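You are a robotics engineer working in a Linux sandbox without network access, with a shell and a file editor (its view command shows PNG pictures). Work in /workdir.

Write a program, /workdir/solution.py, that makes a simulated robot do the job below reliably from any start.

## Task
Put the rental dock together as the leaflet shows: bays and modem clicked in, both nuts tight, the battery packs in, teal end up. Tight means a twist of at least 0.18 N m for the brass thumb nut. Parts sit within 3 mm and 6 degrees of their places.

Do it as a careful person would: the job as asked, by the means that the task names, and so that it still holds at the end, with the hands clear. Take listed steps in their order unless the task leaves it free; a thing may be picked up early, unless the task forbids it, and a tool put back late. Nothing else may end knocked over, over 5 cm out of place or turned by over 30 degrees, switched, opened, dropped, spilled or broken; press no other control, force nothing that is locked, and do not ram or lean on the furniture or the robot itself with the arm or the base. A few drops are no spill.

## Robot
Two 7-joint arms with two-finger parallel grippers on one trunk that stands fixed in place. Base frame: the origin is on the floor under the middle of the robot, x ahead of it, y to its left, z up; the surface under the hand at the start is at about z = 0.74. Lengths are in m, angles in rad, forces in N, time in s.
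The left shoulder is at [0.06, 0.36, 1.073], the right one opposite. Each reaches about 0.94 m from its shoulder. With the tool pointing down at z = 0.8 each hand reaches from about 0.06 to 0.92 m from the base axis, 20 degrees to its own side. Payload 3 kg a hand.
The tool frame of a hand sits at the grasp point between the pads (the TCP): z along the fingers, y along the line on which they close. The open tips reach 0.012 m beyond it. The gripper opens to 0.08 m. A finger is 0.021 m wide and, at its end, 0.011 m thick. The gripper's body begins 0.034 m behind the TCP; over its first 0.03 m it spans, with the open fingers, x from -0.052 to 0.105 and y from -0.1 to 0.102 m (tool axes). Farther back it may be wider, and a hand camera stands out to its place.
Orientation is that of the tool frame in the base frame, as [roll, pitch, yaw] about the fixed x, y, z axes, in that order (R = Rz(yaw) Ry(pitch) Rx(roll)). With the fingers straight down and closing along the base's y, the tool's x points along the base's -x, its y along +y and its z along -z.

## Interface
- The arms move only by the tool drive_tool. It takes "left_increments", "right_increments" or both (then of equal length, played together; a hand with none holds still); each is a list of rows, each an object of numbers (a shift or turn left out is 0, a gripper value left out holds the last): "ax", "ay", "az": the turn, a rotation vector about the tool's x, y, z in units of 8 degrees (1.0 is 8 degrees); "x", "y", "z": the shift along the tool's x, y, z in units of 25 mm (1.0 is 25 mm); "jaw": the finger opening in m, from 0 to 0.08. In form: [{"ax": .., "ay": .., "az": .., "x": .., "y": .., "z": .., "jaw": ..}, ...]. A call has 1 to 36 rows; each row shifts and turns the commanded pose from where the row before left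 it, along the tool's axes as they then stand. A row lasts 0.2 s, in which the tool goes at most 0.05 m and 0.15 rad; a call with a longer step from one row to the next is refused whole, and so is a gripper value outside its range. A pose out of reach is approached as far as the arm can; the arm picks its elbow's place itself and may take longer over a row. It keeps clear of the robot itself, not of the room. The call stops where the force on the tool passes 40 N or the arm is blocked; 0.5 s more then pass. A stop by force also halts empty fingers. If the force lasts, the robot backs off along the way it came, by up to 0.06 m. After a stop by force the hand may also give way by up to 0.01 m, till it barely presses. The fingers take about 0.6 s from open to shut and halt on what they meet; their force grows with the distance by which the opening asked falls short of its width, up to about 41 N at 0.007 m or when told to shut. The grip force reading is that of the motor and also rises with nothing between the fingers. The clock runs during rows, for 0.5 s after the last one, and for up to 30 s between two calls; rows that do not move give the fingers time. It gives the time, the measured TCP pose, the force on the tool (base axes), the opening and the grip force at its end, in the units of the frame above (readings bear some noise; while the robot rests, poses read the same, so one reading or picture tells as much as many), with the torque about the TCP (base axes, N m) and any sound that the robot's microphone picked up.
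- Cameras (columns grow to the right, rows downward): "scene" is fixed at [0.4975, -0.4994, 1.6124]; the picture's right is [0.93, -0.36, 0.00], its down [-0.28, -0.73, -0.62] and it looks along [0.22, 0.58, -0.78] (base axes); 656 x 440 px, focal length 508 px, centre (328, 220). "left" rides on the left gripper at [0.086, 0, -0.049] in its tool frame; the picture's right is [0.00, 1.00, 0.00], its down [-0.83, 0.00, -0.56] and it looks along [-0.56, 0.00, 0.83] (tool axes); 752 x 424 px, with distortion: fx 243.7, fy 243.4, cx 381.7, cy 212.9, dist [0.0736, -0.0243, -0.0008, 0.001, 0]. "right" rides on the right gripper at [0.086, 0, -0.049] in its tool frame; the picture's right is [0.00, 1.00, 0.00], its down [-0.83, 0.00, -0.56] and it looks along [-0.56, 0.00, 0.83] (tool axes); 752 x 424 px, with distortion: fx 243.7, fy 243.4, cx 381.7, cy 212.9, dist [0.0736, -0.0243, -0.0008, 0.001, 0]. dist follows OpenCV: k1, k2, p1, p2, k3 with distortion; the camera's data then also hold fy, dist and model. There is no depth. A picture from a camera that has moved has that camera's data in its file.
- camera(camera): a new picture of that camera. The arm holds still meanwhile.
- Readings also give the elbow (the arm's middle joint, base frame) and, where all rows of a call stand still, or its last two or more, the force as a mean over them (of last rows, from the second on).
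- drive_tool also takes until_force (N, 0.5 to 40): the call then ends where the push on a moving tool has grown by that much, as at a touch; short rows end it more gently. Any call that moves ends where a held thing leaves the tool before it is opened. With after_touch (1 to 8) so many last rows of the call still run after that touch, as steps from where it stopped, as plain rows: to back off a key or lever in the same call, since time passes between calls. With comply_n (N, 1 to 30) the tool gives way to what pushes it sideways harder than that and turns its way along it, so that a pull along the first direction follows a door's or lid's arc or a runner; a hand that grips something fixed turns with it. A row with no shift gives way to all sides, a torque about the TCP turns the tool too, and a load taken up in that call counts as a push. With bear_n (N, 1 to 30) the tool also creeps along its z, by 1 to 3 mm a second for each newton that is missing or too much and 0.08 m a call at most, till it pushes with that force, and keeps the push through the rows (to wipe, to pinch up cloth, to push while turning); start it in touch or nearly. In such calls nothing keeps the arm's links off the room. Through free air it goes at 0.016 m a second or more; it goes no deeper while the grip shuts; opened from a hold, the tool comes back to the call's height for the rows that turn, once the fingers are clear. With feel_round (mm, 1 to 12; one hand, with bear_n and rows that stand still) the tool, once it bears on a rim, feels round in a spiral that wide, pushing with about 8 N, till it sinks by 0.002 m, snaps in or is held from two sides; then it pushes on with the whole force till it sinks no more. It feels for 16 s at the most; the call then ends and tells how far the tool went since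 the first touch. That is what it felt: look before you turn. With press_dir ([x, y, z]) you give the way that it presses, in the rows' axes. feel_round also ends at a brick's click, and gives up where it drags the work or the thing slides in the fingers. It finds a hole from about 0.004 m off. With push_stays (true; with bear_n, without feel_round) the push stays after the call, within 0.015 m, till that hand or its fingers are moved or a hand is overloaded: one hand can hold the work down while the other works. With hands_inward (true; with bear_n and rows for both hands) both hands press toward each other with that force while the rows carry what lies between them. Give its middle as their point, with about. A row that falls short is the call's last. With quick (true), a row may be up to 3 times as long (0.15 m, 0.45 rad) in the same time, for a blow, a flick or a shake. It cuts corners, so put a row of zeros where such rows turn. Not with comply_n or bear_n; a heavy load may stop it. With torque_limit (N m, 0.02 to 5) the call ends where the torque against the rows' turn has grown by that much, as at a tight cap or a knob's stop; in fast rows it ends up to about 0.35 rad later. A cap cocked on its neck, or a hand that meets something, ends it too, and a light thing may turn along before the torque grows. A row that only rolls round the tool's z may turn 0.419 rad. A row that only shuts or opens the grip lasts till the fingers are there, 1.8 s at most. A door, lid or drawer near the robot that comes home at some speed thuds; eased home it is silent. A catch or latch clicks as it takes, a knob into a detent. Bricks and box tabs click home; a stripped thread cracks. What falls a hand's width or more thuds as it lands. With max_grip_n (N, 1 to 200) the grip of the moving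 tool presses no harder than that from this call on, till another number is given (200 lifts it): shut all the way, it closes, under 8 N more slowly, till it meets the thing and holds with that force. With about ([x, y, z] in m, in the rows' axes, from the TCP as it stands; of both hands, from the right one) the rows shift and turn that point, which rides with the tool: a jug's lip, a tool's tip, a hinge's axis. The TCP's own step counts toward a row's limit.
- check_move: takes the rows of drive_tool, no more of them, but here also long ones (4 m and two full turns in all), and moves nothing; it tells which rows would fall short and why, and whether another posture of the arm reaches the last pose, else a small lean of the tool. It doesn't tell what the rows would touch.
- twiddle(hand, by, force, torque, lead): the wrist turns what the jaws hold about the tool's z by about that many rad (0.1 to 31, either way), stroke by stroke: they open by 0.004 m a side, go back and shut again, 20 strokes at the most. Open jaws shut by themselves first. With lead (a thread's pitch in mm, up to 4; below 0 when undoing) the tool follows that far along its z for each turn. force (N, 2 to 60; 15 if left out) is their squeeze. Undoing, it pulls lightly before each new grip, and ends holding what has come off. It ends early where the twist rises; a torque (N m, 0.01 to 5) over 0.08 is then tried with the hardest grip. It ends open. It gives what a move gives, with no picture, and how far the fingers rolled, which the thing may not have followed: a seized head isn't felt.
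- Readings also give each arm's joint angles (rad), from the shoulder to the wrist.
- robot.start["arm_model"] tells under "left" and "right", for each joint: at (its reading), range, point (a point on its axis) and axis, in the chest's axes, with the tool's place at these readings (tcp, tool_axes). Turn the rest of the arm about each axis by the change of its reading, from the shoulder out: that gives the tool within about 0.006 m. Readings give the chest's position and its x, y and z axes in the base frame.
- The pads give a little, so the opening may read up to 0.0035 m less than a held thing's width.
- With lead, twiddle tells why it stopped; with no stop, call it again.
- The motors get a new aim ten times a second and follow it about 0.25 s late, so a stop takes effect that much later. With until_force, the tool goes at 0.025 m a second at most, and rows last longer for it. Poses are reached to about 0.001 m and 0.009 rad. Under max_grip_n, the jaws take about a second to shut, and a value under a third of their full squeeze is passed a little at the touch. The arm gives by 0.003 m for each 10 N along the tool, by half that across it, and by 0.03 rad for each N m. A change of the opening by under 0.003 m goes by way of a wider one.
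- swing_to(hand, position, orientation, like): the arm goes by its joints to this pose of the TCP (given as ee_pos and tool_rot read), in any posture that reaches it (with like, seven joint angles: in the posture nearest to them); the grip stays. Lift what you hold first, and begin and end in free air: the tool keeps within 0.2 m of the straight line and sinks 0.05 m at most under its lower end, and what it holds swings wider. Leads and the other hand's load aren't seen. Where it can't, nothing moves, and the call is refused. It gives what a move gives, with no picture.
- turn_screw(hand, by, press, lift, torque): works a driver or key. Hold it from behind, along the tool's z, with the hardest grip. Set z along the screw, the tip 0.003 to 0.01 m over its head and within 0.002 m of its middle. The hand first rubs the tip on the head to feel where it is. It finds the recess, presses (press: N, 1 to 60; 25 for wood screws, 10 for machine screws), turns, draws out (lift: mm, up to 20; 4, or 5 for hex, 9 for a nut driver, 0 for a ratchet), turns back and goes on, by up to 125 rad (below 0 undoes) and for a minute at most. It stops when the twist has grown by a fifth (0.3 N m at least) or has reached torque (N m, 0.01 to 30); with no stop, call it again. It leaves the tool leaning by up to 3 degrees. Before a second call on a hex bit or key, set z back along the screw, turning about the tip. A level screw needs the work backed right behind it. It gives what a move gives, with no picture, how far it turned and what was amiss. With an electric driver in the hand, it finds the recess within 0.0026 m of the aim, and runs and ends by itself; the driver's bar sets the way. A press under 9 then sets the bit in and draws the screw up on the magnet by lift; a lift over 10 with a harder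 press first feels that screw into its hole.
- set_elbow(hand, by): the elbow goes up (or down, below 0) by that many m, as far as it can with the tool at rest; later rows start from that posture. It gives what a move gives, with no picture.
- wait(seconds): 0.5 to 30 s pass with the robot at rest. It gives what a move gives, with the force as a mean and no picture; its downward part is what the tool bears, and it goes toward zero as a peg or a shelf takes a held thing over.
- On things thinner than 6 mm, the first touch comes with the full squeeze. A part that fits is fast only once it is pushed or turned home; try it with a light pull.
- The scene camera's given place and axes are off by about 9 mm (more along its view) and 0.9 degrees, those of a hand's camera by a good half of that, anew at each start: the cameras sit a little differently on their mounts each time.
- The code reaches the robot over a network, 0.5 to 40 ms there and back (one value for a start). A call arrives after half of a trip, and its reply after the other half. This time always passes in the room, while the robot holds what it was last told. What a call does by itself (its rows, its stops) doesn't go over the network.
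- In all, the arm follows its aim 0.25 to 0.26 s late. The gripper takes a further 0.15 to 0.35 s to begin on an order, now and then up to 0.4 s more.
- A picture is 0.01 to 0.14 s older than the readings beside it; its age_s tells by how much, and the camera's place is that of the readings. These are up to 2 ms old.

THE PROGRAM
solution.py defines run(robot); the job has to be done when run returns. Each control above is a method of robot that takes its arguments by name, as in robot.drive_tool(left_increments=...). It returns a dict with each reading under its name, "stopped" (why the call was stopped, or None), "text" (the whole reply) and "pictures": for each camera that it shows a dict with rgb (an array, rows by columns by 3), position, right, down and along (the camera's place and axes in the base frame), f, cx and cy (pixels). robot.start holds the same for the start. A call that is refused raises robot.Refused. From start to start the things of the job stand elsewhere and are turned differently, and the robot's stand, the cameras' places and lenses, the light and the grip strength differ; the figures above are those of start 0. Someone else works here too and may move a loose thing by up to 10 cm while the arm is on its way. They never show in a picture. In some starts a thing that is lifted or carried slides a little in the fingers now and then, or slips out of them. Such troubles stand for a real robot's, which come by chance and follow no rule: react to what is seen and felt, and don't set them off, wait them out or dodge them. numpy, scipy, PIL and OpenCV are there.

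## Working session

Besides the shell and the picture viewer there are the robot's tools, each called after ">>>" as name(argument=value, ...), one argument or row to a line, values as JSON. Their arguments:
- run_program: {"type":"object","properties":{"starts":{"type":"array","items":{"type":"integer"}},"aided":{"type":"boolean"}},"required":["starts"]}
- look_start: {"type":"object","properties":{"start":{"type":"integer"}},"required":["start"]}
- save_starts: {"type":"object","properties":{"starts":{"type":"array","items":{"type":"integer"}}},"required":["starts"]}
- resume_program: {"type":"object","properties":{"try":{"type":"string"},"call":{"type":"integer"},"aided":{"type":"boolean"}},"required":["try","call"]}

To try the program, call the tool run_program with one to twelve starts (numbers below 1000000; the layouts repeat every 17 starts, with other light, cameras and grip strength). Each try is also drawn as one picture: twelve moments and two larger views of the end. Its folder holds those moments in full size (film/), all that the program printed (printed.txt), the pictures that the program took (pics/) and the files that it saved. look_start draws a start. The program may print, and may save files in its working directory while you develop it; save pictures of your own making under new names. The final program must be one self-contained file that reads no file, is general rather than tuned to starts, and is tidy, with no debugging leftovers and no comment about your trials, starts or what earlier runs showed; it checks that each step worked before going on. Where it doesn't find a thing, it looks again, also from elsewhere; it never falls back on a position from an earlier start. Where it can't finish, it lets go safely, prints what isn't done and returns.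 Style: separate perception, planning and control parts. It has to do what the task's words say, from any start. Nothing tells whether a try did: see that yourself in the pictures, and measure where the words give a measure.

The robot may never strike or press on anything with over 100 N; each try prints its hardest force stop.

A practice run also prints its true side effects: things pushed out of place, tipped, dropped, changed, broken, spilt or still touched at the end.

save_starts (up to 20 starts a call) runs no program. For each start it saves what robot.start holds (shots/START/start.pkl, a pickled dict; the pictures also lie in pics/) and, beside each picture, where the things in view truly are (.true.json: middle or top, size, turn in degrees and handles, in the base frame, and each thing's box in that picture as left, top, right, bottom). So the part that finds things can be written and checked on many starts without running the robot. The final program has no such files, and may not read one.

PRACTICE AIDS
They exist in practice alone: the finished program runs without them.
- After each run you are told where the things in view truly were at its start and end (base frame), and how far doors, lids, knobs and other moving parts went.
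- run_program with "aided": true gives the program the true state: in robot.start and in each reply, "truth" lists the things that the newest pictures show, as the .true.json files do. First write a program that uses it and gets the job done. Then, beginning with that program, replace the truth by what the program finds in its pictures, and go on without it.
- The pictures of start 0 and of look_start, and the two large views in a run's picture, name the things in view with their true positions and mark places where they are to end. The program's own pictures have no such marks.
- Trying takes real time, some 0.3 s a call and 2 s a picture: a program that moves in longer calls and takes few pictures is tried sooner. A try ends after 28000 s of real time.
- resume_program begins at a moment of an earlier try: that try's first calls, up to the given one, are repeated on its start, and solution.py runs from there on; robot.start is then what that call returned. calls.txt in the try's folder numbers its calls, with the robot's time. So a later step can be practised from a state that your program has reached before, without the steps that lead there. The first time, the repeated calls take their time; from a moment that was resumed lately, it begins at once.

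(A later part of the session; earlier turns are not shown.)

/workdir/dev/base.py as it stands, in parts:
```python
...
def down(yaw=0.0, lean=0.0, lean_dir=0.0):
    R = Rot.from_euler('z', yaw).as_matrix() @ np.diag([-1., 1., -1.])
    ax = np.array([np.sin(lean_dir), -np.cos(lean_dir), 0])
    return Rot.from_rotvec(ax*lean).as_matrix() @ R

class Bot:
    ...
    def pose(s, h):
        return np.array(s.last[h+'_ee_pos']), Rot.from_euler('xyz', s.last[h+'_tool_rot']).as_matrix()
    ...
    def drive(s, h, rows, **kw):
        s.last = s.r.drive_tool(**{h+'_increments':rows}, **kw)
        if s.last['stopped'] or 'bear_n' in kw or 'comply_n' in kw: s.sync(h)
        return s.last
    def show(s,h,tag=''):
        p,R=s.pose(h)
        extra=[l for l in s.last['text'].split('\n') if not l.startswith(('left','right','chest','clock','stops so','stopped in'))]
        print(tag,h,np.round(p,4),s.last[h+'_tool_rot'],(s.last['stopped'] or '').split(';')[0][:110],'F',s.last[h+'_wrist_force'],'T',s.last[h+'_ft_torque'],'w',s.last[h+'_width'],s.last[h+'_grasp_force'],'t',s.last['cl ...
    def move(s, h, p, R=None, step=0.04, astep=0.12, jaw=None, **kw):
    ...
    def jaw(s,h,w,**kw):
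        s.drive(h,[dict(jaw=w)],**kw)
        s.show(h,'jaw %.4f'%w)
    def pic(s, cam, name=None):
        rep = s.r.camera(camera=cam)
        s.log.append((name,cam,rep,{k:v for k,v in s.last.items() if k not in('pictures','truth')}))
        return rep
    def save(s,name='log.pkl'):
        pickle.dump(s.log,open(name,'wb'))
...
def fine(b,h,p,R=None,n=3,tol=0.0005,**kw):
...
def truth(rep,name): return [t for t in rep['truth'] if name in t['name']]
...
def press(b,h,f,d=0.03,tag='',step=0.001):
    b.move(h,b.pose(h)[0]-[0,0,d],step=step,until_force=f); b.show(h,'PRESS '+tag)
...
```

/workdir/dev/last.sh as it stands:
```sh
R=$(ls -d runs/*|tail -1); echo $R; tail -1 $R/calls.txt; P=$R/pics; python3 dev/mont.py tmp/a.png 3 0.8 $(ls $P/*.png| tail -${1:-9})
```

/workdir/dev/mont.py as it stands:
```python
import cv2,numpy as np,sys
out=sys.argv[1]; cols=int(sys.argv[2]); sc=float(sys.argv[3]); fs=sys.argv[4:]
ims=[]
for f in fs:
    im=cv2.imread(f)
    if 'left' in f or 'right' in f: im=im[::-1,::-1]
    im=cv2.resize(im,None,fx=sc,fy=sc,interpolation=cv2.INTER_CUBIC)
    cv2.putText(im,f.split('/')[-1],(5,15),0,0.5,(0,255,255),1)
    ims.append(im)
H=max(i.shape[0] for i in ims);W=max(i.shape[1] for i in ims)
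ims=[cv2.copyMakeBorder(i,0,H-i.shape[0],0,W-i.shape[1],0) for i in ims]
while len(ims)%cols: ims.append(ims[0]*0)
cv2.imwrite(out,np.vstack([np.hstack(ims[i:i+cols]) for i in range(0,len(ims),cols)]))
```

>>> resume_program(
  try="runs/009_start0",
  call=102,
  aided=true,
)

```text
start 0: the program ran to its end; ended at 189 s after 38 calls; force stops 0; side effects: none; picture: runs/014_start0/film.png
truly, at the start (base frame, m): dock cover middle [0.82, 0.06, 0.771], turned -90.0 degrees; rent sign middle [0.815, -0.2, 0.803], turned -90.0 degrees; slim battery pack middle [0.625, -0.12, 0.808], turned -90.0 degrees; slim battery pack middle [0.625, -0.175, 0.808], turned -90.0 degrees; slim battery pack middle [0.625, -0.23, 0.808], turned -90.0 degrees; charging bay middle [0.607, 0.225, 0.773], turned -66.0 degrees; charging bay middle [0.794, 0.343, 0.773], turned -175.0 degrees; charging bay middle [0.594, 0.43, 0.773], turned 150.0 degrees; modem plug middle [0.556, -0.028, 0.763], turned 30.0 degrees; brass thumb nut middle [0.88, 0.21, 0.756], turned -152.0 degrees; brass thumb nut middle [0.752, 0.389, 0.756], turned 79.0 degrees; rental dock case middle [0.65, 0.06, 0.783], turned -90.0 degrees; rental dock board middle [0.735, 0.06, 0.758], turned -90.0 degrees
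truly, at the end (base frame, m): dock cover middle [0.651, 0.061, 0.807], turned -90.0 degrees; rent sign middle [0.815, -0.2, 0.803], turned -90.0 degrees; slim battery pack middle [0.626, -0.12, 0.808], turned -90.0 degrees; slim battery pack middle [0.625, -0.175, 0.808], turned -90.0 degrees; slim battery pack middle [0.625, -0.23, 0.808], turned -90.0 degrees; charging bay middle [0.636, 0.015, 0.785], turned -90.0 degrees; charging bay middle [0.636, 0.061, 0.785], turned -90.0 degrees; charging bay middle [0.636, 0.105, 0.785], turned 90.0 degrees; brass thumb nut middle [0.88, 0.21, 0.756], turned -151.0 degrees; brass thumb nut middle [0.752, 0.389, 0.756], turned 80.0 degrees; rental dock case middle [0.651, 0.06, 0.783], turned -90.0 degrees; rental dock board middle [0.735, 0.06, 0.758], turned -90.0 degrees; rental dock leaflet middle [1.098, -0.027, 0.873], turned -80.0 degrees
.03] w 0.0222 41.4 t 156.4 []
PRESS  left [0.6371 0.0605 0.8112] [3.135, 0.004, -3.141] stopped in row 14 (left hand): the force on the tool changed by as much as was asked F [1.0, 1.2, 0.4] T [0.02, -0.05, -0.01] w 0.0222 40.6 t 159.8 []
jaw 0.0240 left [0.6372 0.0605 0.8107] [-3.141, 0.002, 3.14]  F [0.5, -0.7, -0.8] T [-0.01, 0.01, 0.02] w 0.0241 0.1 t 161.0 []
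jaw 0.0290 left [0.6372 0.0605 0.8108] [-3.141, 0.003, 3.14]  F [-0.1, 0.1, 0.4] T [0.0, -0.04, -0.01] w 0.0293 0.1 t 162.1 []
[('ng bay', [0.636, 0.015, 0.785], -90.0, 0), ('ng bay', [0.636, 0.061, 0.785], -90.0, 0), ('ng bay', [0.636, 0.106, 0.785], 90.0, 0), ('k case', [0.651, 0.06, 0.783], -90.0, 0)]
move left [0.871 0.06  0.781] err [ 0.1 -0.1 -1.3] [ 0.19 -0.29  0.07]  F [0.6, 1.0, 2.9] w 0.0795 t 167.8 
at left [0.8711 0.0599 0.7797] [3.138, 0.455, -3.142]  F [0.6, 1.0, 2.9] T [-0.04, 0.01, -0.03] w 0.0795 0.1 t 167.8 []
jaw 0.0000 left [0.8711 0.0596 0.7796] [-3.14, 0.452, -3.141]  F [-1.2, 0.2, 4.5] T [-0.01, -0.13, -0.03] w 0.071 40.8 t 169.4 []
carry left [0.8615 0.0597 0.8658] [3.136, 0.445, 3.138]  F [-0.2, 0.6, -1.7] T [-0.01, -0.06, -0.03] w 0.071 40.6 t 173.2 []
[(' cover', [0.81, 0.06, 0.858], -90.0, 1)]
move left [0.7021 0.0596 0.8466] err [ 0.5 -0.1  0.4] [-0.19 -0.23 -0.3 ]  F [-0.4, 1.0, -2.6] w 0.071 t 179.7 
[(' cover', [0.651, 0.059, 0.839], -90.0, 1)]
PRESS off 0.0216 left [0.7031 0.059  0.8397] [3.141, 0.449, 3.141] stopped in row 10 (left hand): the force on the tool changed by as much as was asked F [0.2, 2.4, -0.6] T [-0.08, 0.08, -0.09] w 0.071 41.2 t 183.8 []
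[(' cover', [0.652, 0.059, 0.832], -90.0, 0), ('ng bay', [0.636, 0.015, 0.785], -90.0, 0), ('ng bay', [0.636, 0.061, 0.785], -90.0, 0), ('ng bay', [0.636, 0.106, 0.785], 90.0, 0)]
PRESS off 0.0216 left [0.7027 0.0594 0.8311] [3.135, 0.447, 3.14] stopped in row 12 (left hand): the force on the tool changed by as much as was asked F [-0.2, 0.7, 0.0] T [0.06, 0.0, -0.01] w 0.071 40.7 t 186.7 []
[(' cover', [0.652, 0.059, 0.823], -90.0, 1), ('ng bay', [0.636, 0.015, 0.785], -90.0, 0), ('ng bay', [0.636, 0.061, 0.785], -90.0, 0), ('ng bay', [0.636, 0.105, 0.785], 90.0, 0)]
jaw 0.0800 left [0.7038 0.0587 0.8312] [3.136, 0.447, 3.14]  F [0.6, -0.7, 0.2] T [-0.01, 0.0, 0.01] w 0.0798 0.0 t 187.7 []
[(' cover', [0.651, 0.061, 0.807], -90.0, 0), ('ng bay', [0.636, 0.015, 0.785], -90.0, 0), ('ng bay', [0.636, 0.061, 0.785], -90.0, 0), ('ng bay', [0.636, 0.105, 0.785], 90.0, 0), ('k case', [0.651, 0.06, 0.783], -90.0, 0)]
```

```bash
cd /workdir && cat $(ls -d runs/*|tail -1)/printed.txt | cut -c1-300; bash dev/last.sh 9
```

```text
jaw 0.0000 left [0.637  0.0613 0.812 ] [-3.138, 0.004, 3.142]  F [-0.3, 0.4, 0.6] T [0.0, 0.17, -0.03] w 0.0222 41.4 t 156.4 []
PRESS  left [0.6371 0.0605 0.8112] [3.135, 0.004, -3.141] stopped in row 14 (left hand): the force on the tool changed by as much as was asked F [1.0, 1.2, 0.4] T [0.02, -0.05, -0.01] w 0.0222 40.6 t 159.8 []
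jaw 0.0240 left [0.6372 0.0605 0.8107] [-3.141, 0.002, 3.14]  F [0.5, -0.7, -0.8] T [-0.01, 0.01, 0.02] w 0.0241 0.1 t 161.0 []
jaw 0.0290 left [0.6372 0.0605 0.8108] [-3.141, 0.003, 3.14]  F [-0.1, 0.1, 0.4] T [0.0, -0.04, -0.01] w 0.0293 0.1 t 162.1 []
[('ng bay', [0.636, 0.015, 0.785], -90.0, 0), ('ng bay', [0.636, 0.061, 0.785], -90.0, 0), ('ng bay', [0.636, 0.106, 0.785], 90.0, 0), ('k case', [0.651, 0.06, 0.783], -90.0, 0)]
move left [0.871 0.06  0.781] err [ 0.1 -0.1 -1.3] [ 0.19 -0.29  0.07]  F [0.6, 1.0, 2.9] w 0.0795 t 167.8 
at left [0.8711 0.0599 0.7797] [3.138, 0.455, -3.142]  F [0.6, 1.0, 2.9] T [-0.04, 0.01, -0.03] w 0.0795 0.1 t 167.8 []
jaw 0.0000 left [0.8711 0.0596 0.7796] [-3.14, 0.452, -3.141]  F [-1.2, 0.2, 4.5] T [-0.01, -0.13, -0.03] w 0.071 40.8 t 169.4 []
carry left [0.8615 0.0597 0.8658] [3.136, 0.445, 3.138]  F [-0.2, 0.6, -1.7] T [-0.01, -0.06, -0.03] w 0.071 40.6 t 173.2 []
[(' cover', [0.81, 0.06, 0.858], -90.0, 1)]
move left [0.7021 0.0596 0.8466] err [ 0.5 -0.1  0.4] [-0.19 -0.23 -0.3 ]  F [-0.4, 1.0, -2.6] w 0.071 t 179.7 
[(' cover', [0.651, 0.059, 0.839], -90.0, 1)]
PRESS off 0.0216 left [0.7031 0.059  0.8397] [3.141, 0.449, 3.141] stopped in row 10 (left hand): the force on the tool changed by as much as was asked F [0.2, 2.4, -0.6] T [-0.08, 0.08, -0.09] w 0.071 41.2 t 183.8 []
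[(' cover', [0.652, 0.059, 0.832], -90.0, 0), ('ng bay', [0.636, 0.015, 0.785], -90.0, 0), ('ng bay', [0.636, 0.061, 0.785], -90.0, 0), ('ng bay', [0.636, 0.106, 0.785], 90.0, 0)]
PRESS off 0.0216 left [0.7027 0.0594 0.8311] [3.135, 0.447, 3.14] stopped in row 12 (left hand): the force on the tool changed by as much as was asked F [-0.2, 0.7, 0.0] T [0.06, 0.0, -0.01] w 0.071 40.7 t 186.7 []
[(' cover', [0.652, 0.059, 0.823], -90.0, 1), ('ng bay', [0.636, 0.015, 0.785], -90.0, 0), ('ng bay', [0.636, 0.061, 0.785], -90.0, 0), ('ng bay', [0.636, 0.105, 0.785], 90.0, 0)]
jaw 0.0800 left [0.7038 0.0587 0.8312] [3.136, 0.447, 3.14]  F [0.6, -0.7, 0.2] T [-0.01, 0.0, 0.01] w 0.0798 0.0 t 187.7 []
[(' cover', [0.651, 0.061, 0.807], -90.0, 0), ('ng bay', [0.636, 0.015, 0.785], -90.0, 0), ('ng bay', [0.636, 0.061, 0.785], -90.0, 0), ('ng bay', [0.636, 0.105, 0.785], 90.0, 0), ('k case', [0.651, 0.06, 0.783], -90.0, 0)]
runs/014_start0
140 188.6 s camera
```

View /workdir/tmp/a.png

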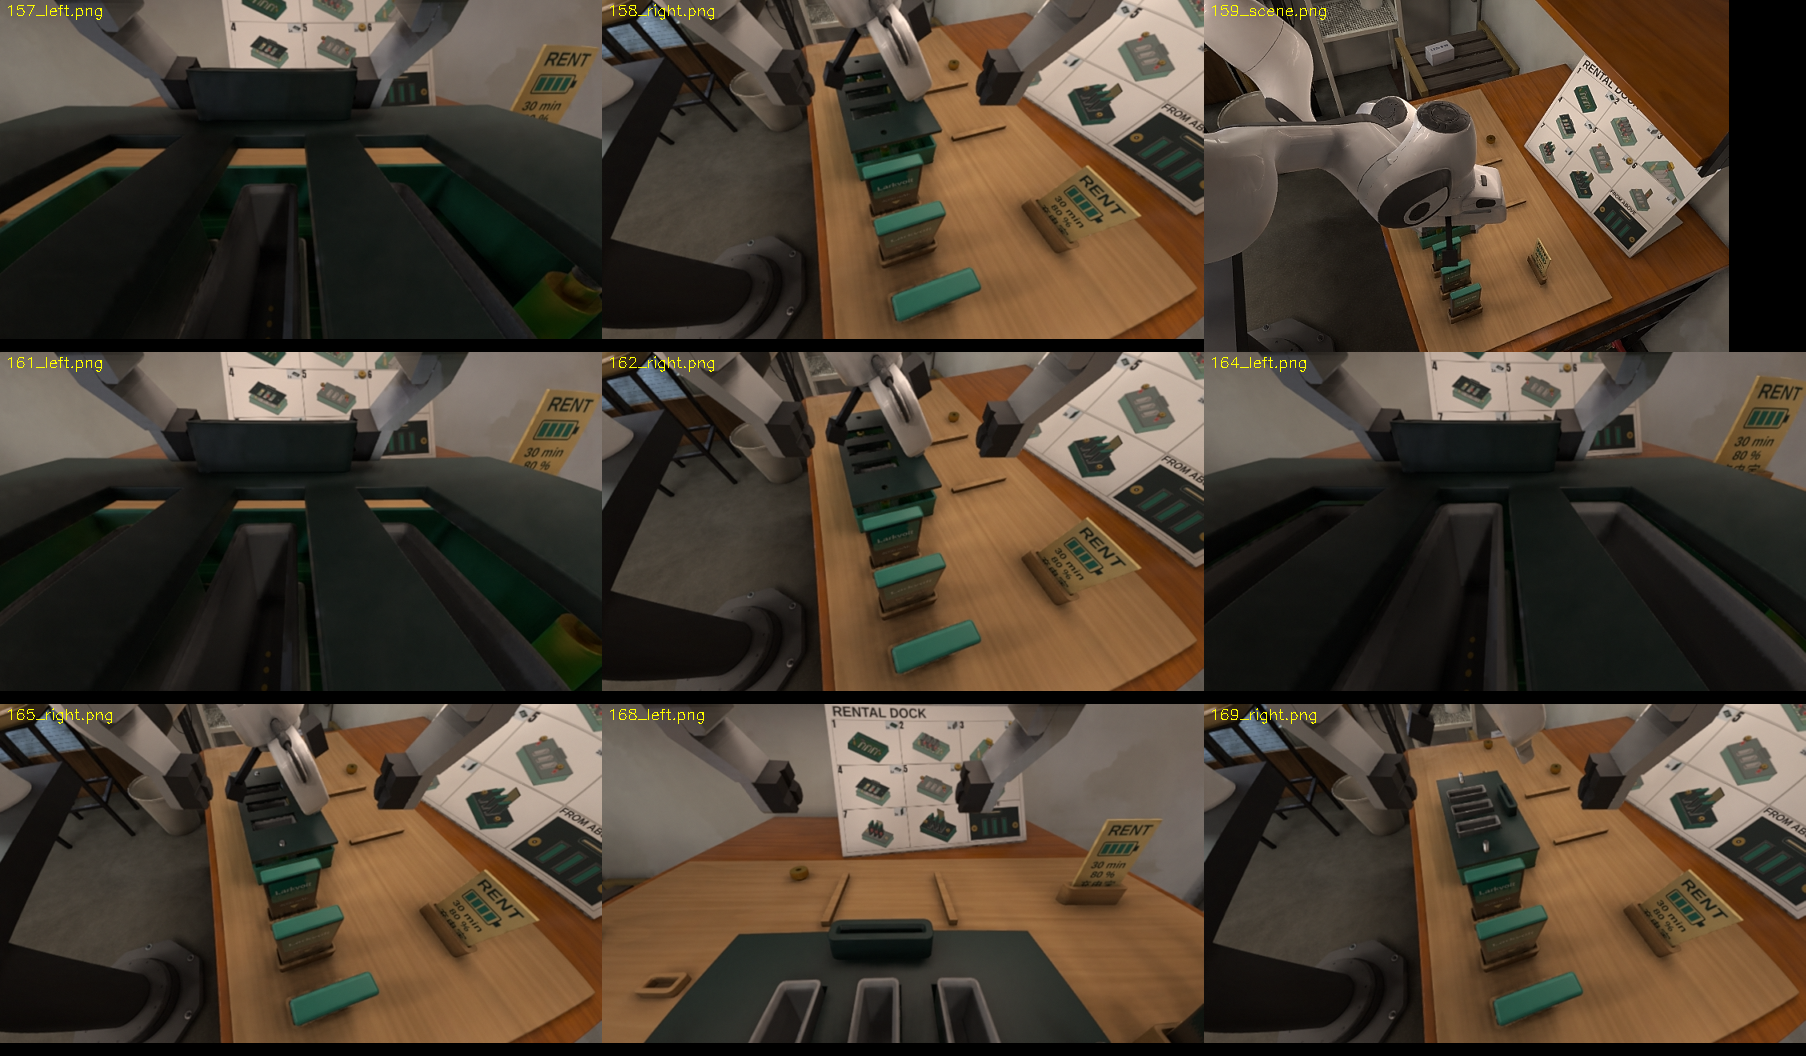

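```bash
cd /workdir && cat > dev/e13.py <<'EOF'
def tn(b,h,tag):
    r=b.pic(h); print('##',tag,[(t['name'][-4:],t['centre'],t['yaw'],t['tilt'],t['foot_top_z']) for n in ('nut','cover','case') for t in truth(r,n)])
def run(robot):
    b=Bot(robot)
    h='left'
    C=np.array([0.651,0.0603,0])
    b.move('right',[0.5,-0.4,1.05],down())
    g=np.array([0.752,0.389,0.763])
    b.move(h,g+[0,0,0.15],down(),jaw=0.045); b.pic(h)
    fine(b,h,g,down(),step=0.02); b.pic(h); b.jaw(h,0); b.pic(h)
    off=b.pose(h)[0]-[0.752,0.389,0.748]
    b.move(h,g+[0,0,0.1],step=0.02); tn(b,h,'lift')
    S=C+[-0.015,0.095,0]
    b.move(h,S+[0,0,0.87])
    fine(b,h,S+[0,0,0.823+off[2]],step=0.02); tn(b,h,'above')
    press(b,h,4,tag='off %.4f'%off[2]); tn(b,h,'pressed')
    for i in range(5):
        b.last=robot.twiddle(hand=h,by=25,force=15,torque=0.25,lead=1.25); b.show(h,'## twiddle'); tn(b,h,'tw')
        if 'twist' in b.last['text'] and i>1: break
    b.move(h,b.pose(h)[0]+[0,0,0.06]); tn(b,h,'end')
    b.save()
EOF
cat dev/base.py dev/e13.py > solution.py
```

```text
(no output)
```

>>> resume_program(
  try="runs/014_start0",
  call=140,
  aided=true,
)

```text
start 0: the program ran to its end; ended at 401 s after 26 calls; force stops 0; side effects: none; picture: runs/015_start0/film.png
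truly, at the start (base frame, m): dock cover middle [0.82, 0.06, 0.771], turned -90.0 degrees; rent sign middle [0.815, -0.2, 0.803], turned -90.0 degrees; slim battery pack middle [0.625, -0.12, 0.808], turned -90.0 degrees; slim battery pack middle [0.625, -0.175, 0.808], turned -90.0 degrees; slim battery pack middle [0.625, -0.23, 0.808], turned -90.0 degrees; charging bay middle [0.607, 0.225, 0.773], turned -66.0 degrees; charging bay middle [0.794, 0.343, 0.773], turned -175.0 degrees; charging bay middle [0.594, 0.43, 0.773], turned 150.0 degrees; modem plug middle [0.556, -0.028, 0.763], turned 30.0 degrees; brass thumb nut middle [0.88, 0.21, 0.756], turned -152.0 degrees; brass thumb nut middle [0.752, 0.389, 0.756], turned 79.0 degrees; rental dock case middle [0.65, 0.06, 0.783], turned -90.0 degrees; rental dock board middle [0.735, 0.06, 0.758], turned -90.0 degrees
truly, at the end (base frame, m): dock cover middle [0.651, 0.06, 0.807], turned -90.0 degrees; rent sign middle [0.815, -0.2, 0.803], turned -90.0 degrees; slim battery pack middle [0.626, -0.12, 0.808], turned -90.0 degrees; slim battery pack middle [0.625, -0.175, 0.808], turned -90.0 degrees; slim battery pack middle [0.625, -0.23, 0.808], turned -90.0 degrees; charging bay middle [0.635, 0.016, 0.785], turned -90.0 degrees; charging bay middle [0.635, 0.061, 0.785], turned -90.0 degrees; charging bay middle [0.635, 0.106, 0.785], turned 90.0 degrees; brass thumb nut middle [0.88, 0.21, 0.756], turned -151.0 degrees; brass thumb nut middle [0.635, 0.156, 0.808], turned -178.0 degrees; rental dock case middle [0.65, 0.061, 0.783], turned -90.0 degrees; rental dock board middle [0.735, 0.06, 0.758], turned -90.0 degrees
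83], -90.0, 0, [0.748, 0.819])]
## above [(' nut', [0.88, 0.21, 0.756], -151.0, 0, [0.748, 0.764]), (' nut', [0.635, 0.156, 0.831], 79.0, 0, [0.823, 0.839]), ('over', [0.652, 0.06, 0.807], -90.0, 0, [0.794, 0.82]), ('case', [0.651, 0.06, 0.783], -90.0, 0, [0.748, 0.819])]
move left [0.6356 0.1564 0.8084] err [ 0.5 -0.7 14.4] [0.38 0.   0.03] stopped in row 16 (left hand): the force on the tool changed by as much as was asked F [0.2, -0.5, -3.6] w 0.0249 t 210.4 
PRESS off 0.0154 left [0.6361 0.1557 0.8228] [3.135, 0.0, -3.141] stopped in row 16 (left hand): the force on the tool changed by as much as was asked F [0.2, -0.5, -3.6] T [-0.02, 0.04, 0.0] w 0.0249 41.0 t 210.4 []
## pressed [(' nut', [0.88, 0.21, 0.756], -151.0, 0, [0.748, 0.764]), (' nut', [0.636, 0.156, 0.815], 78.0, 0, [0.807, 0.823]), ('over', [0.652, 0.06, 0.807], -90.0, 0, [0.794, 0.82]), ('case', [0.651, 0.061, 0.783], -90.0, 0, [0.748, 0.819])]
## twiddle left [0.6354 0.1557 0.8241] [-3.133, 0.003, -1.079]  F [-0.6, -0.5, -1.0] T [-0.03, 0.01, -0.02] w 0.0386 0.1 t 277.7 ['fingers rolled: 19.897', 'strokes: 7']
## tw [(' nut', [0.88, 0.21, 0.756], -151.0, 0, [0.748, 0.764]), (' nut', [0.635, 0.156, 0.812], 7.0, 0, [0.804, 0.82]), ('over', [0.651, 0.06, 0.807], -90.0, 0, [0.794, 0.82]), ('case', [0.651, 0.061, 0.783], -90.0, 0, [0.748, 0.819])]
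## twiddle left [0.6355 0.1556 0.8215] [-3.123, -0.002, -1.097]  F [-0.5, 0.9, 0.0] T [-0.01, -0.02, 0.0] w 0.0377 0.0 t 342.9 ['fingers rolled: 15.708', 'strokes: 6']
## tw [(' nut', [0.88, 0.21, 0.756], -151.0, 0, [0.748, 0.764]), (' nut', [0.636, 0.156, 0.809], -175.0, 0, [0.801, 0.817]), ('over', [0.651, 0.06, 0.807], -90.0, 0, [0.794, 0.82]), ('case', [0.651, 0.061, 0.783], -90.0, 0, [0.748, 0.819])]
## twiddle left [0.6346 0.1557 0.8202] [3.134, -0.005, 2.002] the twist at the wrist rose to the torque asked for F [-0.2, 0.1, 0.5] T [-0.02, 0.02, 0.0] w 0.0374 0.1 t 398.3 ['fingers rolled: 6.353', 'strokes: 6', 'stopped: the twist at the wrist rose to the torque asked for']
## tw [(' nut', [0.88, 0.21, 0.756], -151.0, 0, [0.748, 0.764]), (' nut', [0.635, 0.156, 0.808], -178.0, 0, [0.8, 0.816]), ('over', [0.651, 0.06, 0.807], -90.0, 0, [0.794, 0.82]), ('case', [0.65, 0.061, 0.783], -90.0, 0, [0.748, 0.819])]
## end [(' nut', [0.88, 0.21, 0.756], -151.0, 0, [0.748, 0.764]), (' nut', [0.635, 0.156, 0.808], -178.0, 0, [0.8, 0.816]), ('over', [0.651, 0.06, 0.807], -90.0, 0, [0.794, 0.82]), ('case', [0.65, 0.061, 0.783], -90.0, 0, [0.748, 0.819])]
```

```bash
cd /workdir && cat $(ls -d runs/*|tail -1)/printed.txt | cut -c1-700; bash dev/last.sh 12
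```

```text
jaw 0.0000 left [0.7526 0.3894 0.7634] [3.136, 0.002, 3.14]  F [-0.2, 0.2, -0.5] T [-0.02, -0.01, -0.04] w 0.0245 40.8 t 200.1 []
## lift [(' nut', [0.88, 0.21, 0.756], -151.0, 0, [0.748, 0.764]), (' nut', [0.753, 0.388, 0.855], 79.0, 0, [0.847, 0.863]), ('over', [0.652, 0.06, 0.807], -90.0, 0, [0.794, 0.82]), ('case', [0.651, 0.06, 0.783], -90.0, 0, [0.748, 0.819])]
## above [(' nut', [0.88, 0.21, 0.756], -151.0, 0, [0.748, 0.764]), (' nut', [0.635, 0.156, 0.831], 79.0, 0, [0.823, 0.839]), ('over', [0.652, 0.06, 0.807], -90.0, 0, [0.794, 0.82]), ('case', [0.651, 0.06, 0.783], -90.0, 0, [0.748, 0.819])]
move left [0.6356 0.1564 0.8084] err [ 0.5 -0.7 14.4] [0.38 0.   0.03] stopped in row 16 (left hand): the force on the tool changed by as much as was asked F [0.2, -0.5, -3.6] w 0.0249 t 210.4 
PRESS off 0.0154 left [0.6361 0.1557 0.8228] [3.135, 0.0, -3.141] stopped in row 16 (left hand): the force on the tool changed by as much as was asked F [0.2, -0.5, -3.6] T [-0.02, 0.04, 0.0] w 0.0249 41.0 t 210.4 []
## pressed [(' nut', [0.88, 0.21, 0.756], -151.0, 0, [0.748, 0.764]), (' nut', [0.636, 0.156, 0.815], 78.0, 0, [0.807, 0.823]), ('over', [0.652, 0.06, 0.807], -90.0, 0, [0.794, 0.82]), ('case', [0.651, 0.061, 0.783], -90.0, 0, [0.748, 0.819])]
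## twiddle left [0.6354 0.1557 0.8241] [-3.133, 0.003, -1.079]  F [-0.6, -0.5, -1.0] T [-0.03, 0.01, -0.02] w 0.0386 0.1 t 277.7 ['fingers rolled: 19.897', 'strokes: 7']
## tw [(' nut', [0.88, 0.21, 0.756], -151.0, 0, [0.748, 0.764]), (' nut', [0.635, 0.156, 0.812], 7.0, 0, [0.804, 0.82]), ('over', [0.651, 0.06, 0.807], -90.0, 0, [0.794, 0.82]), ('case', [0.651, 0.061, 0.783], -90.0, 0, [0.748, 0.819])]
## twiddle left [0.6355 0.1556 0.8215] [-3.123, -0.002, -1.097]  F [-0.5, 0.9, 0.0] T [-0.01, -0.02, 0.0] w 0.0377 0.0 t 342.9 ['fingers rolled: 15.708', 'strokes: 6']
## tw [(' nut', [0.88, 0.21, 0.756], -151.0, 0, [0.748, 0.764]), (' nut', [0.636, 0.156, 0.809], -175.0, 0, [0.801, 0.817]), ('over', [0.651, 0.06, 0.807], -90.0, 0, [0.794, 0.82]), ('case', [0.651, 0.061, 0.783], -90.0, 0, [0.748, 0.819])]
## twiddle left [0.6346 0.1557 0.8202] [3.134, -0.005, 2.002] the twist at the wrist rose to the torque asked for F [-0.2, 0.1, 0.5] T [-0.02, 0.02, 0.0] w 0.0374 0.1 t 398.3 ['fingers rolled: 6.353', 'strokes: 6', 'stopped: the twist at the wrist rose to the torque asked for']
## tw [(' nut', [0.88, 0.21, 0.756], -151.0, 0, [0.748, 0.764]), (' nut', [0.635, 0.156, 0.808], -178.0, 0, [0.8, 0.816]), ('over', [0.651, 0.06, 0.807], -90.0, 0, [0.794, 0.82]), ('case', [0.65, 0.061, 0.783], -90.0, 0, [0.748, 0.819])]
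## end [(' nut', [0.88, 0.21, 0.756], -151.0, 0, [0.748, 0.764]), (' nut', [0.635, 0.156, 0.808], -178.0, 0, [0.8, 0.816]), ('over', [0.651, 0.06, 0.807], -90.0, 0, [0.794, 0.82]), ('case', [0.65, 0.061, 0.783], -90.0, 0, [0.748, 0.819])]
runs/015_start0
166 400.8 s camera
```

View /workdir/tmp/a.png

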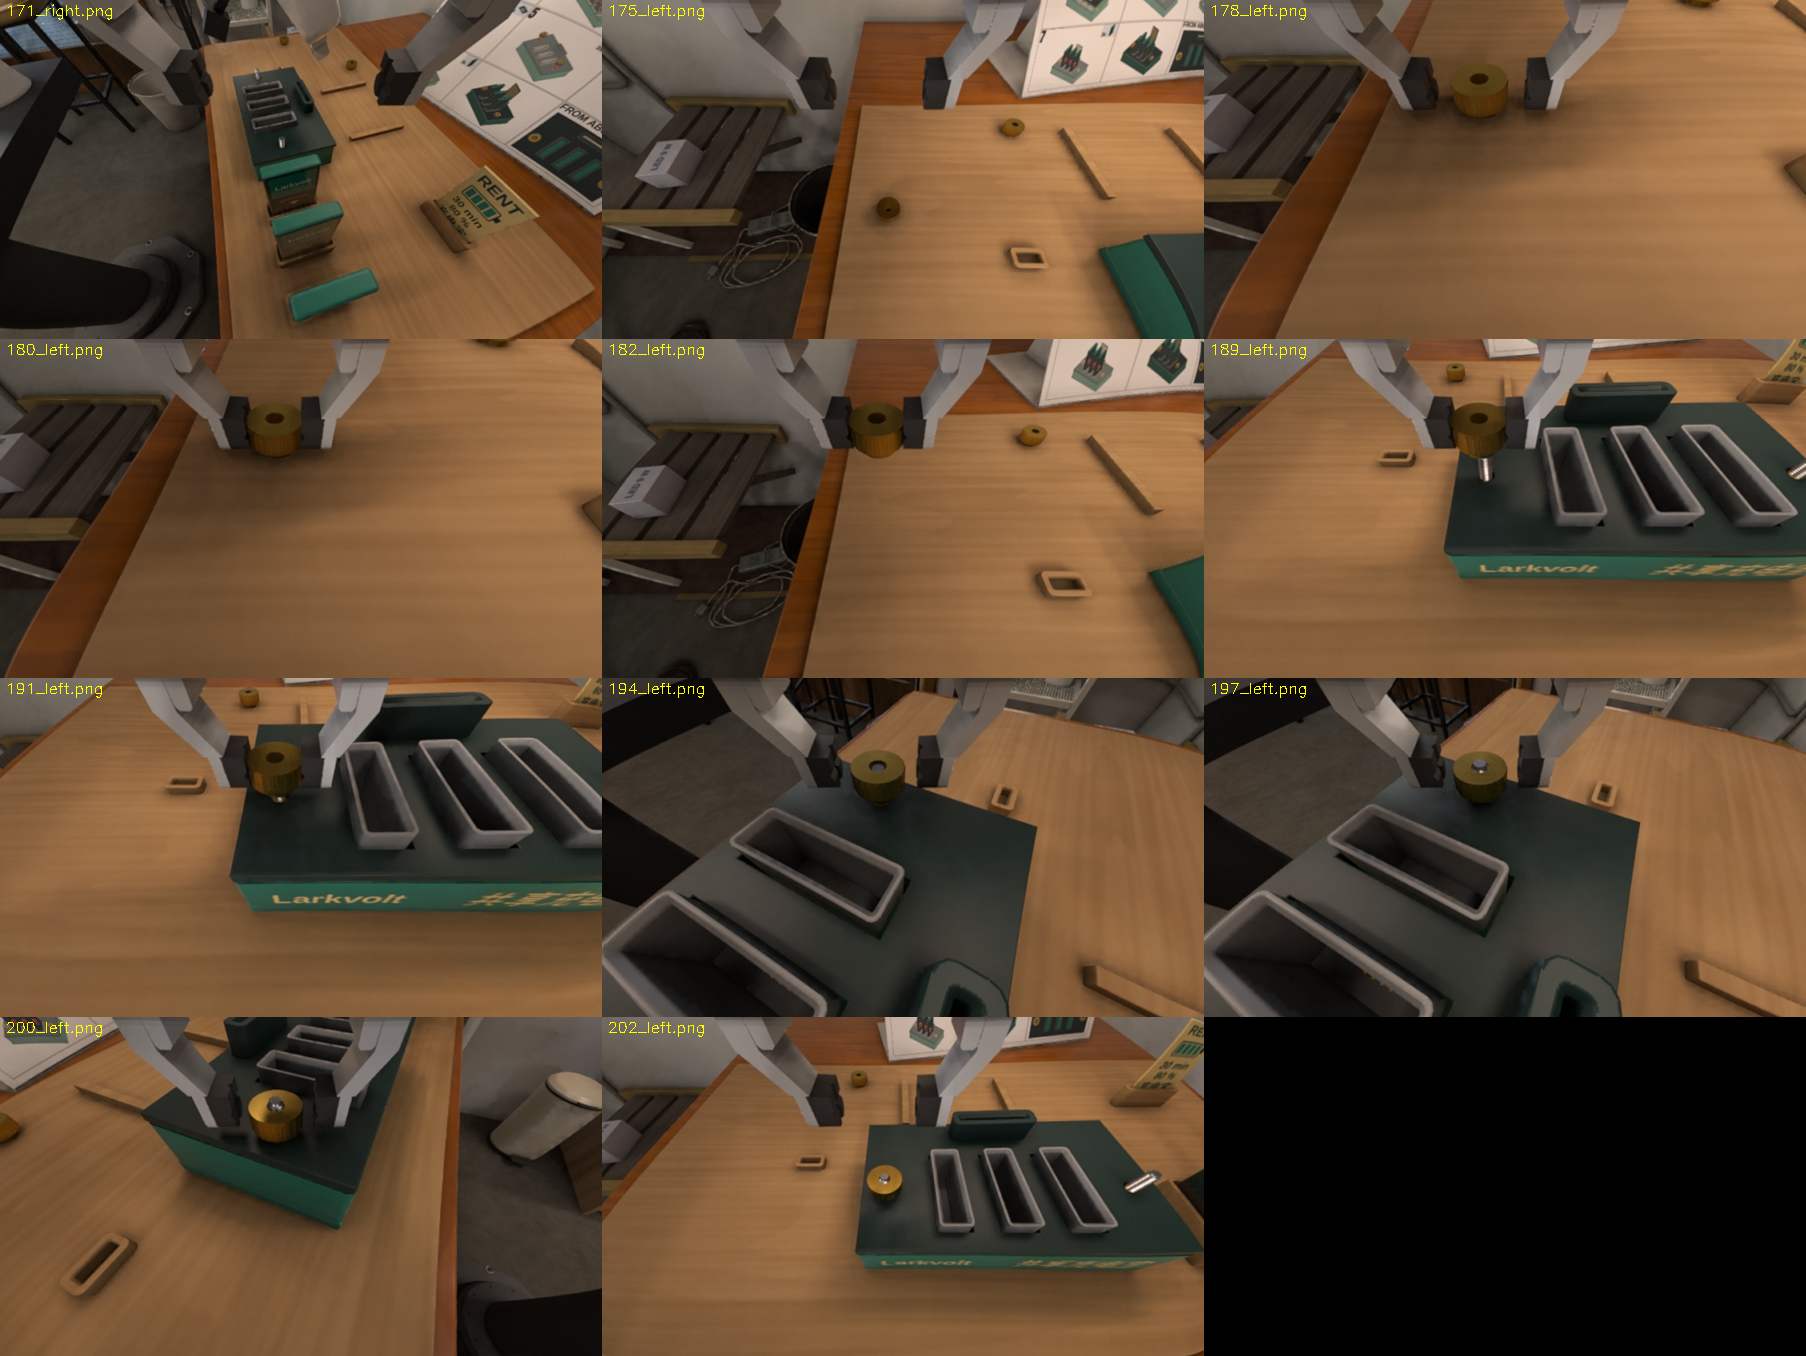

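```bash
cd /workdir && sed -n 140,160p runs/015_start0/calls.txt; cat > dev/e14.py <<'EOF'
def tn(b,h,tag):
    print('##',tag,[(t['name'][-4:],t['centre'],t['yaw'],t['tilt'],t['foot_top_z']) for n in ('nut','case') for t in truth(b.last,n) if t['centre'][0]<0.7],b.last[h+'_ee_pos'],b.last[h+'_tool_rot'],b.last[h+'_wrist_force'],b.last[h+'_ft_torque'],b.last[h+'_width'],b.last['clock'],(b.last['stopped'] or '')[:90],[l for l in b.last['text'].split('\n') if 'heard' in l])
def run(robot):
    b=Bot(robot)
    h='left'
    b.pic(h); tn(b,h,'start'); print(b.last['left_joint angles'])
    u=np.radians(8)
    S=1.2
    lead=1.25e-3*S/(2*np.pi)
    for i in range(45):
        if i==0: rows=[]
        else: rows=[dict(jaw=0.034)]+[dict(az=-S/3/u)]*3+[dict(jaw=0.0)]
        if rows: b.drive(h,rows)
        b.drive(h,[dict(az=S/8/u,z=lead/8/0.025)]*8,torque_limit=0.08); tn(b,h,'stroke %d'%i)
        if b.last['stopped']: break
    for i in range(25):
        b.drive(h,[dict(az=0.04/u)]); tn(b,h,'fine %d'%i)
        if 'heard' in b.last['text']: break
    b.jaw(h,0.04); tn(b,h,'open'); b.pic(h)
EOF
cat dev/base.py dev/e14.py > solution.py
```

```text
140 188.9 s camera
141 191.7 s drive_tool
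142 194.7 s drive_tool
143 194.8 s camera
144 197.6 s drive_tool
145 198.4 s drive_tool
146 198.4 s camera
147 200.1 s drive_tool
148 200.1 s camera
149 201.6 s drive_tool
150 201.6 s camera
151 203.6 s drive_tool
152 204.5 s drive_tool
153 205.2 s drive_tool
154 205.9 s drive_tool
155 206.6 s drive_tool
156 206.6 s camera
157 210.4 s drive_tool
158 210.4 s camera
159 277.7 s twiddle
160 277.7 s camera
```

>>> resume_program(
  try="runs/015_start0",
  call=158,
  aided=true,
)

```text
start 0: the program ran to its end; ended at 388 s after 93 calls; force stops 0; side effects: none; picture: runs/016_start0/film.png
truly, at the start (base frame, m): dock cover middle [0.82, 0.06, 0.771], turned -90.0 degrees; rent sign middle [0.815, -0.2, 0.803], turned -90.0 degrees; slim battery pack middle [0.625, -0.12, 0.808], turned -90.0 degrees; slim battery pack middle [0.625, -0.175, 0.808], turned -90.0 degrees; slim battery pack middle [0.625, -0.23, 0.808], turned -90.0 degrees; charging bay middle [0.607, 0.225, 0.773], turned -66.0 degrees; charging bay middle [0.794, 0.343, 0.773], turned -175.0 degrees; charging bay middle [0.594, 0.43, 0.773], turned 150.0 degrees; modem plug middle [0.556, -0.028, 0.763], turned 30.0 degrees; brass thumb nut middle [0.88, 0.21, 0.756], turned -152.0 degrees; brass thumb nut middle [0.752, 0.389, 0.756], turned 79.0 degrees; rental dock case middle [0.65, 0.06, 0.783], turned -90.0 degrees; rental dock board middle [0.735, 0.06, 0.758], turned -90.0 degrees
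truly, at the end (base frame, m): dock cover middle [0.651, 0.061, 0.807], turned -90.0 degrees; rent sign middle [0.815, -0.2, 0.803], turned -90.0 degrees; slim battery pack middle [0.626, -0.119, 0.808], turned -90.0 degrees; slim battery pack middle [0.625, -0.175, 0.808], turned -90.0 degrees; slim battery pack middle [0.625, -0.23, 0.808], turned -90.0 degrees; charging bay middle [0.636, 0.017, 0.785], turned -90.0 degrees; charging bay middle [0.636, 0.062, 0.785], turned -90.0 degrees; charging bay middle [0.636, 0.107, 0.785], turned 90.0 degrees; brass thumb nut middle [0.88, 0.21, 0.756], turned -152.0 degrees; brass thumb nut middle [0.636, 0.157, 0.808], turned 15.0 degrees; rental dock case middle [0.651, 0.062, 0.783], turned -90.0 degrees; rental dock board middle [0.735, 0.06, 0.758], turned -90.0 degrees
566, 0.8247] [3.135, 0.0, 2.094] [0.9, -0.3, 1.0] [-0.06, 0.12, 0.57] 0.0242 379.4  []
## fine 16 [(' nut', [0.636, 0.157, 0.808], 16.0, 0, [0.8, 0.816]), ('case', [0.651, 0.062, 0.783], -90.0, 0, [0.748, 0.819])] [0.6356, 0.1569, 0.8248] [3.136, 0.0, 2.049] [-2.1, 1.7, -0.2] [-0.01, -0.12, 0.23] 0.0241 380.8  []
## fine 17 [(' nut', [0.636, 0.157, 0.808], 16.0, 0, [0.8, 0.816]), ('case', [0.651, 0.062, 0.783], -90.0, 0, [0.748, 0.819])] [0.6357, 0.1568, 0.8248] [3.135, -0.005, 2.013] [0.2, -0.6, -2.8] [-0.03, 0.06, 0.47] 0.0241 381.5  []
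## fine 18 [(' nut', [0.636, 0.157, 0.808], 16.0, 0, [0.8, 0.816]), ('case', [0.651, 0.062, 0.783], -90.0, 0, [0.748, 0.819])] [0.6357, 0.1569, 0.8249] [3.138, -0.005, 1.967] [-0.7, 0.8, -0.5] [-0.11, 0.26, 0.32] 0.0245 382.2  []
## fine 19 [(' nut', [0.636, 0.157, 0.808], 15.0, 0, [0.8, 0.816]), ('case', [0.651, 0.062, 0.783], -90.0, 0, [0.748, 0.819])] [0.6357, 0.1566, 0.825] [3.134, 0.0, 1.928] [0.9, 1.9, -2.2] [-0.01, -0.04, 0.39] 0.0247 382.9  []
## fine 20 [(' nut', [0.636, 0.157, 0.808], 15.0, 0, [0.8, 0.816]), ('case', [0.651, 0.062, 0.783], -90.0, 0, [0.748, 0.819])] [0.6358, 0.1564, 0.8251] [3.133, -0.005, 1.885] [0.7, 0.5, -2.4] [-0.07, 0.11, 0.33] 0.0248 383.8  []
## fine 21 [(' nut', [0.636, 0.157, 0.808], 15.0, 0, [0.8, 0.816]), ('case', [0.651, 0.062, 0.783], -90.0, 0, [0.748, 0.819])] [0.6358, 0.1565, 0.8251] [3.136, -0.005, 1.849] [-0.7, -0.2, -1.9] [-0.03, -0.11, 0.19] 0.0248 384.5  []
## fine 22 [(' nut', [0.636, 0.157, 0.808], 15.0, 0, [0.8, 0.816]), ('case', [0.651, 0.062, 0.783], -90.0, 0, [0.748, 0.819])] [0.6357, 0.1567, 0.8252] [3.136, 0.0, 1.806] [0.8, 0.8, -2.1] [-0.06, 0.22, 0.23] 0.0248 385.2  []
## fine 23 [(' nut', [0.636, 0.157, 0.808], 15.0, 0, [0.8, 0.816]), ('case', [0.651, 0.062, 0.783], -90.0, 0, [0.748, 0.819])] [0.6358, 0.1564, 0.8253] [3.135, -0.004, 1.757] [0.9, 0.4, 0.8] [-0.02, -0.08, 0.18] 0.0247 386.6  []
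## fine 24 [(' nut', [0.636, 0.157, 0.808], 15.0, 0, [0.8, 0.816]), ('case', [0.651, 0.062, 0.783], -90.0, 0, [0.748, 0.819])] [0.6358, 0.1564, 0.8252] [3.136, -0.002, 1.719] [-0.3, -1.9, 1.8] [-0.04, 0.05, 0.2] 0.0244 387.4  []
jaw 0.0400 left [0.6358 0.1568 0.8247] [3.133, -0.009, 1.719]  F [0.3, 0.4, 0.6] T [-0.01, 0.05, -0.02] w 0.0403 0.1 t 388.3 []
## open [(' nut', [0.636, 0.157, 0.808], 15.0, 0, [0.8, 0.816]), ('case', [0.651, 0.062, 0.783], -90.0, 0, [0.748, 0.819])] [0.6358, 0.1568, 0.8247] [3.133, -0.009, 1.719] [0.3, 0.4, 0.6] [-0.01, 0.05, -0.02] 0.0403 388.3  []
```

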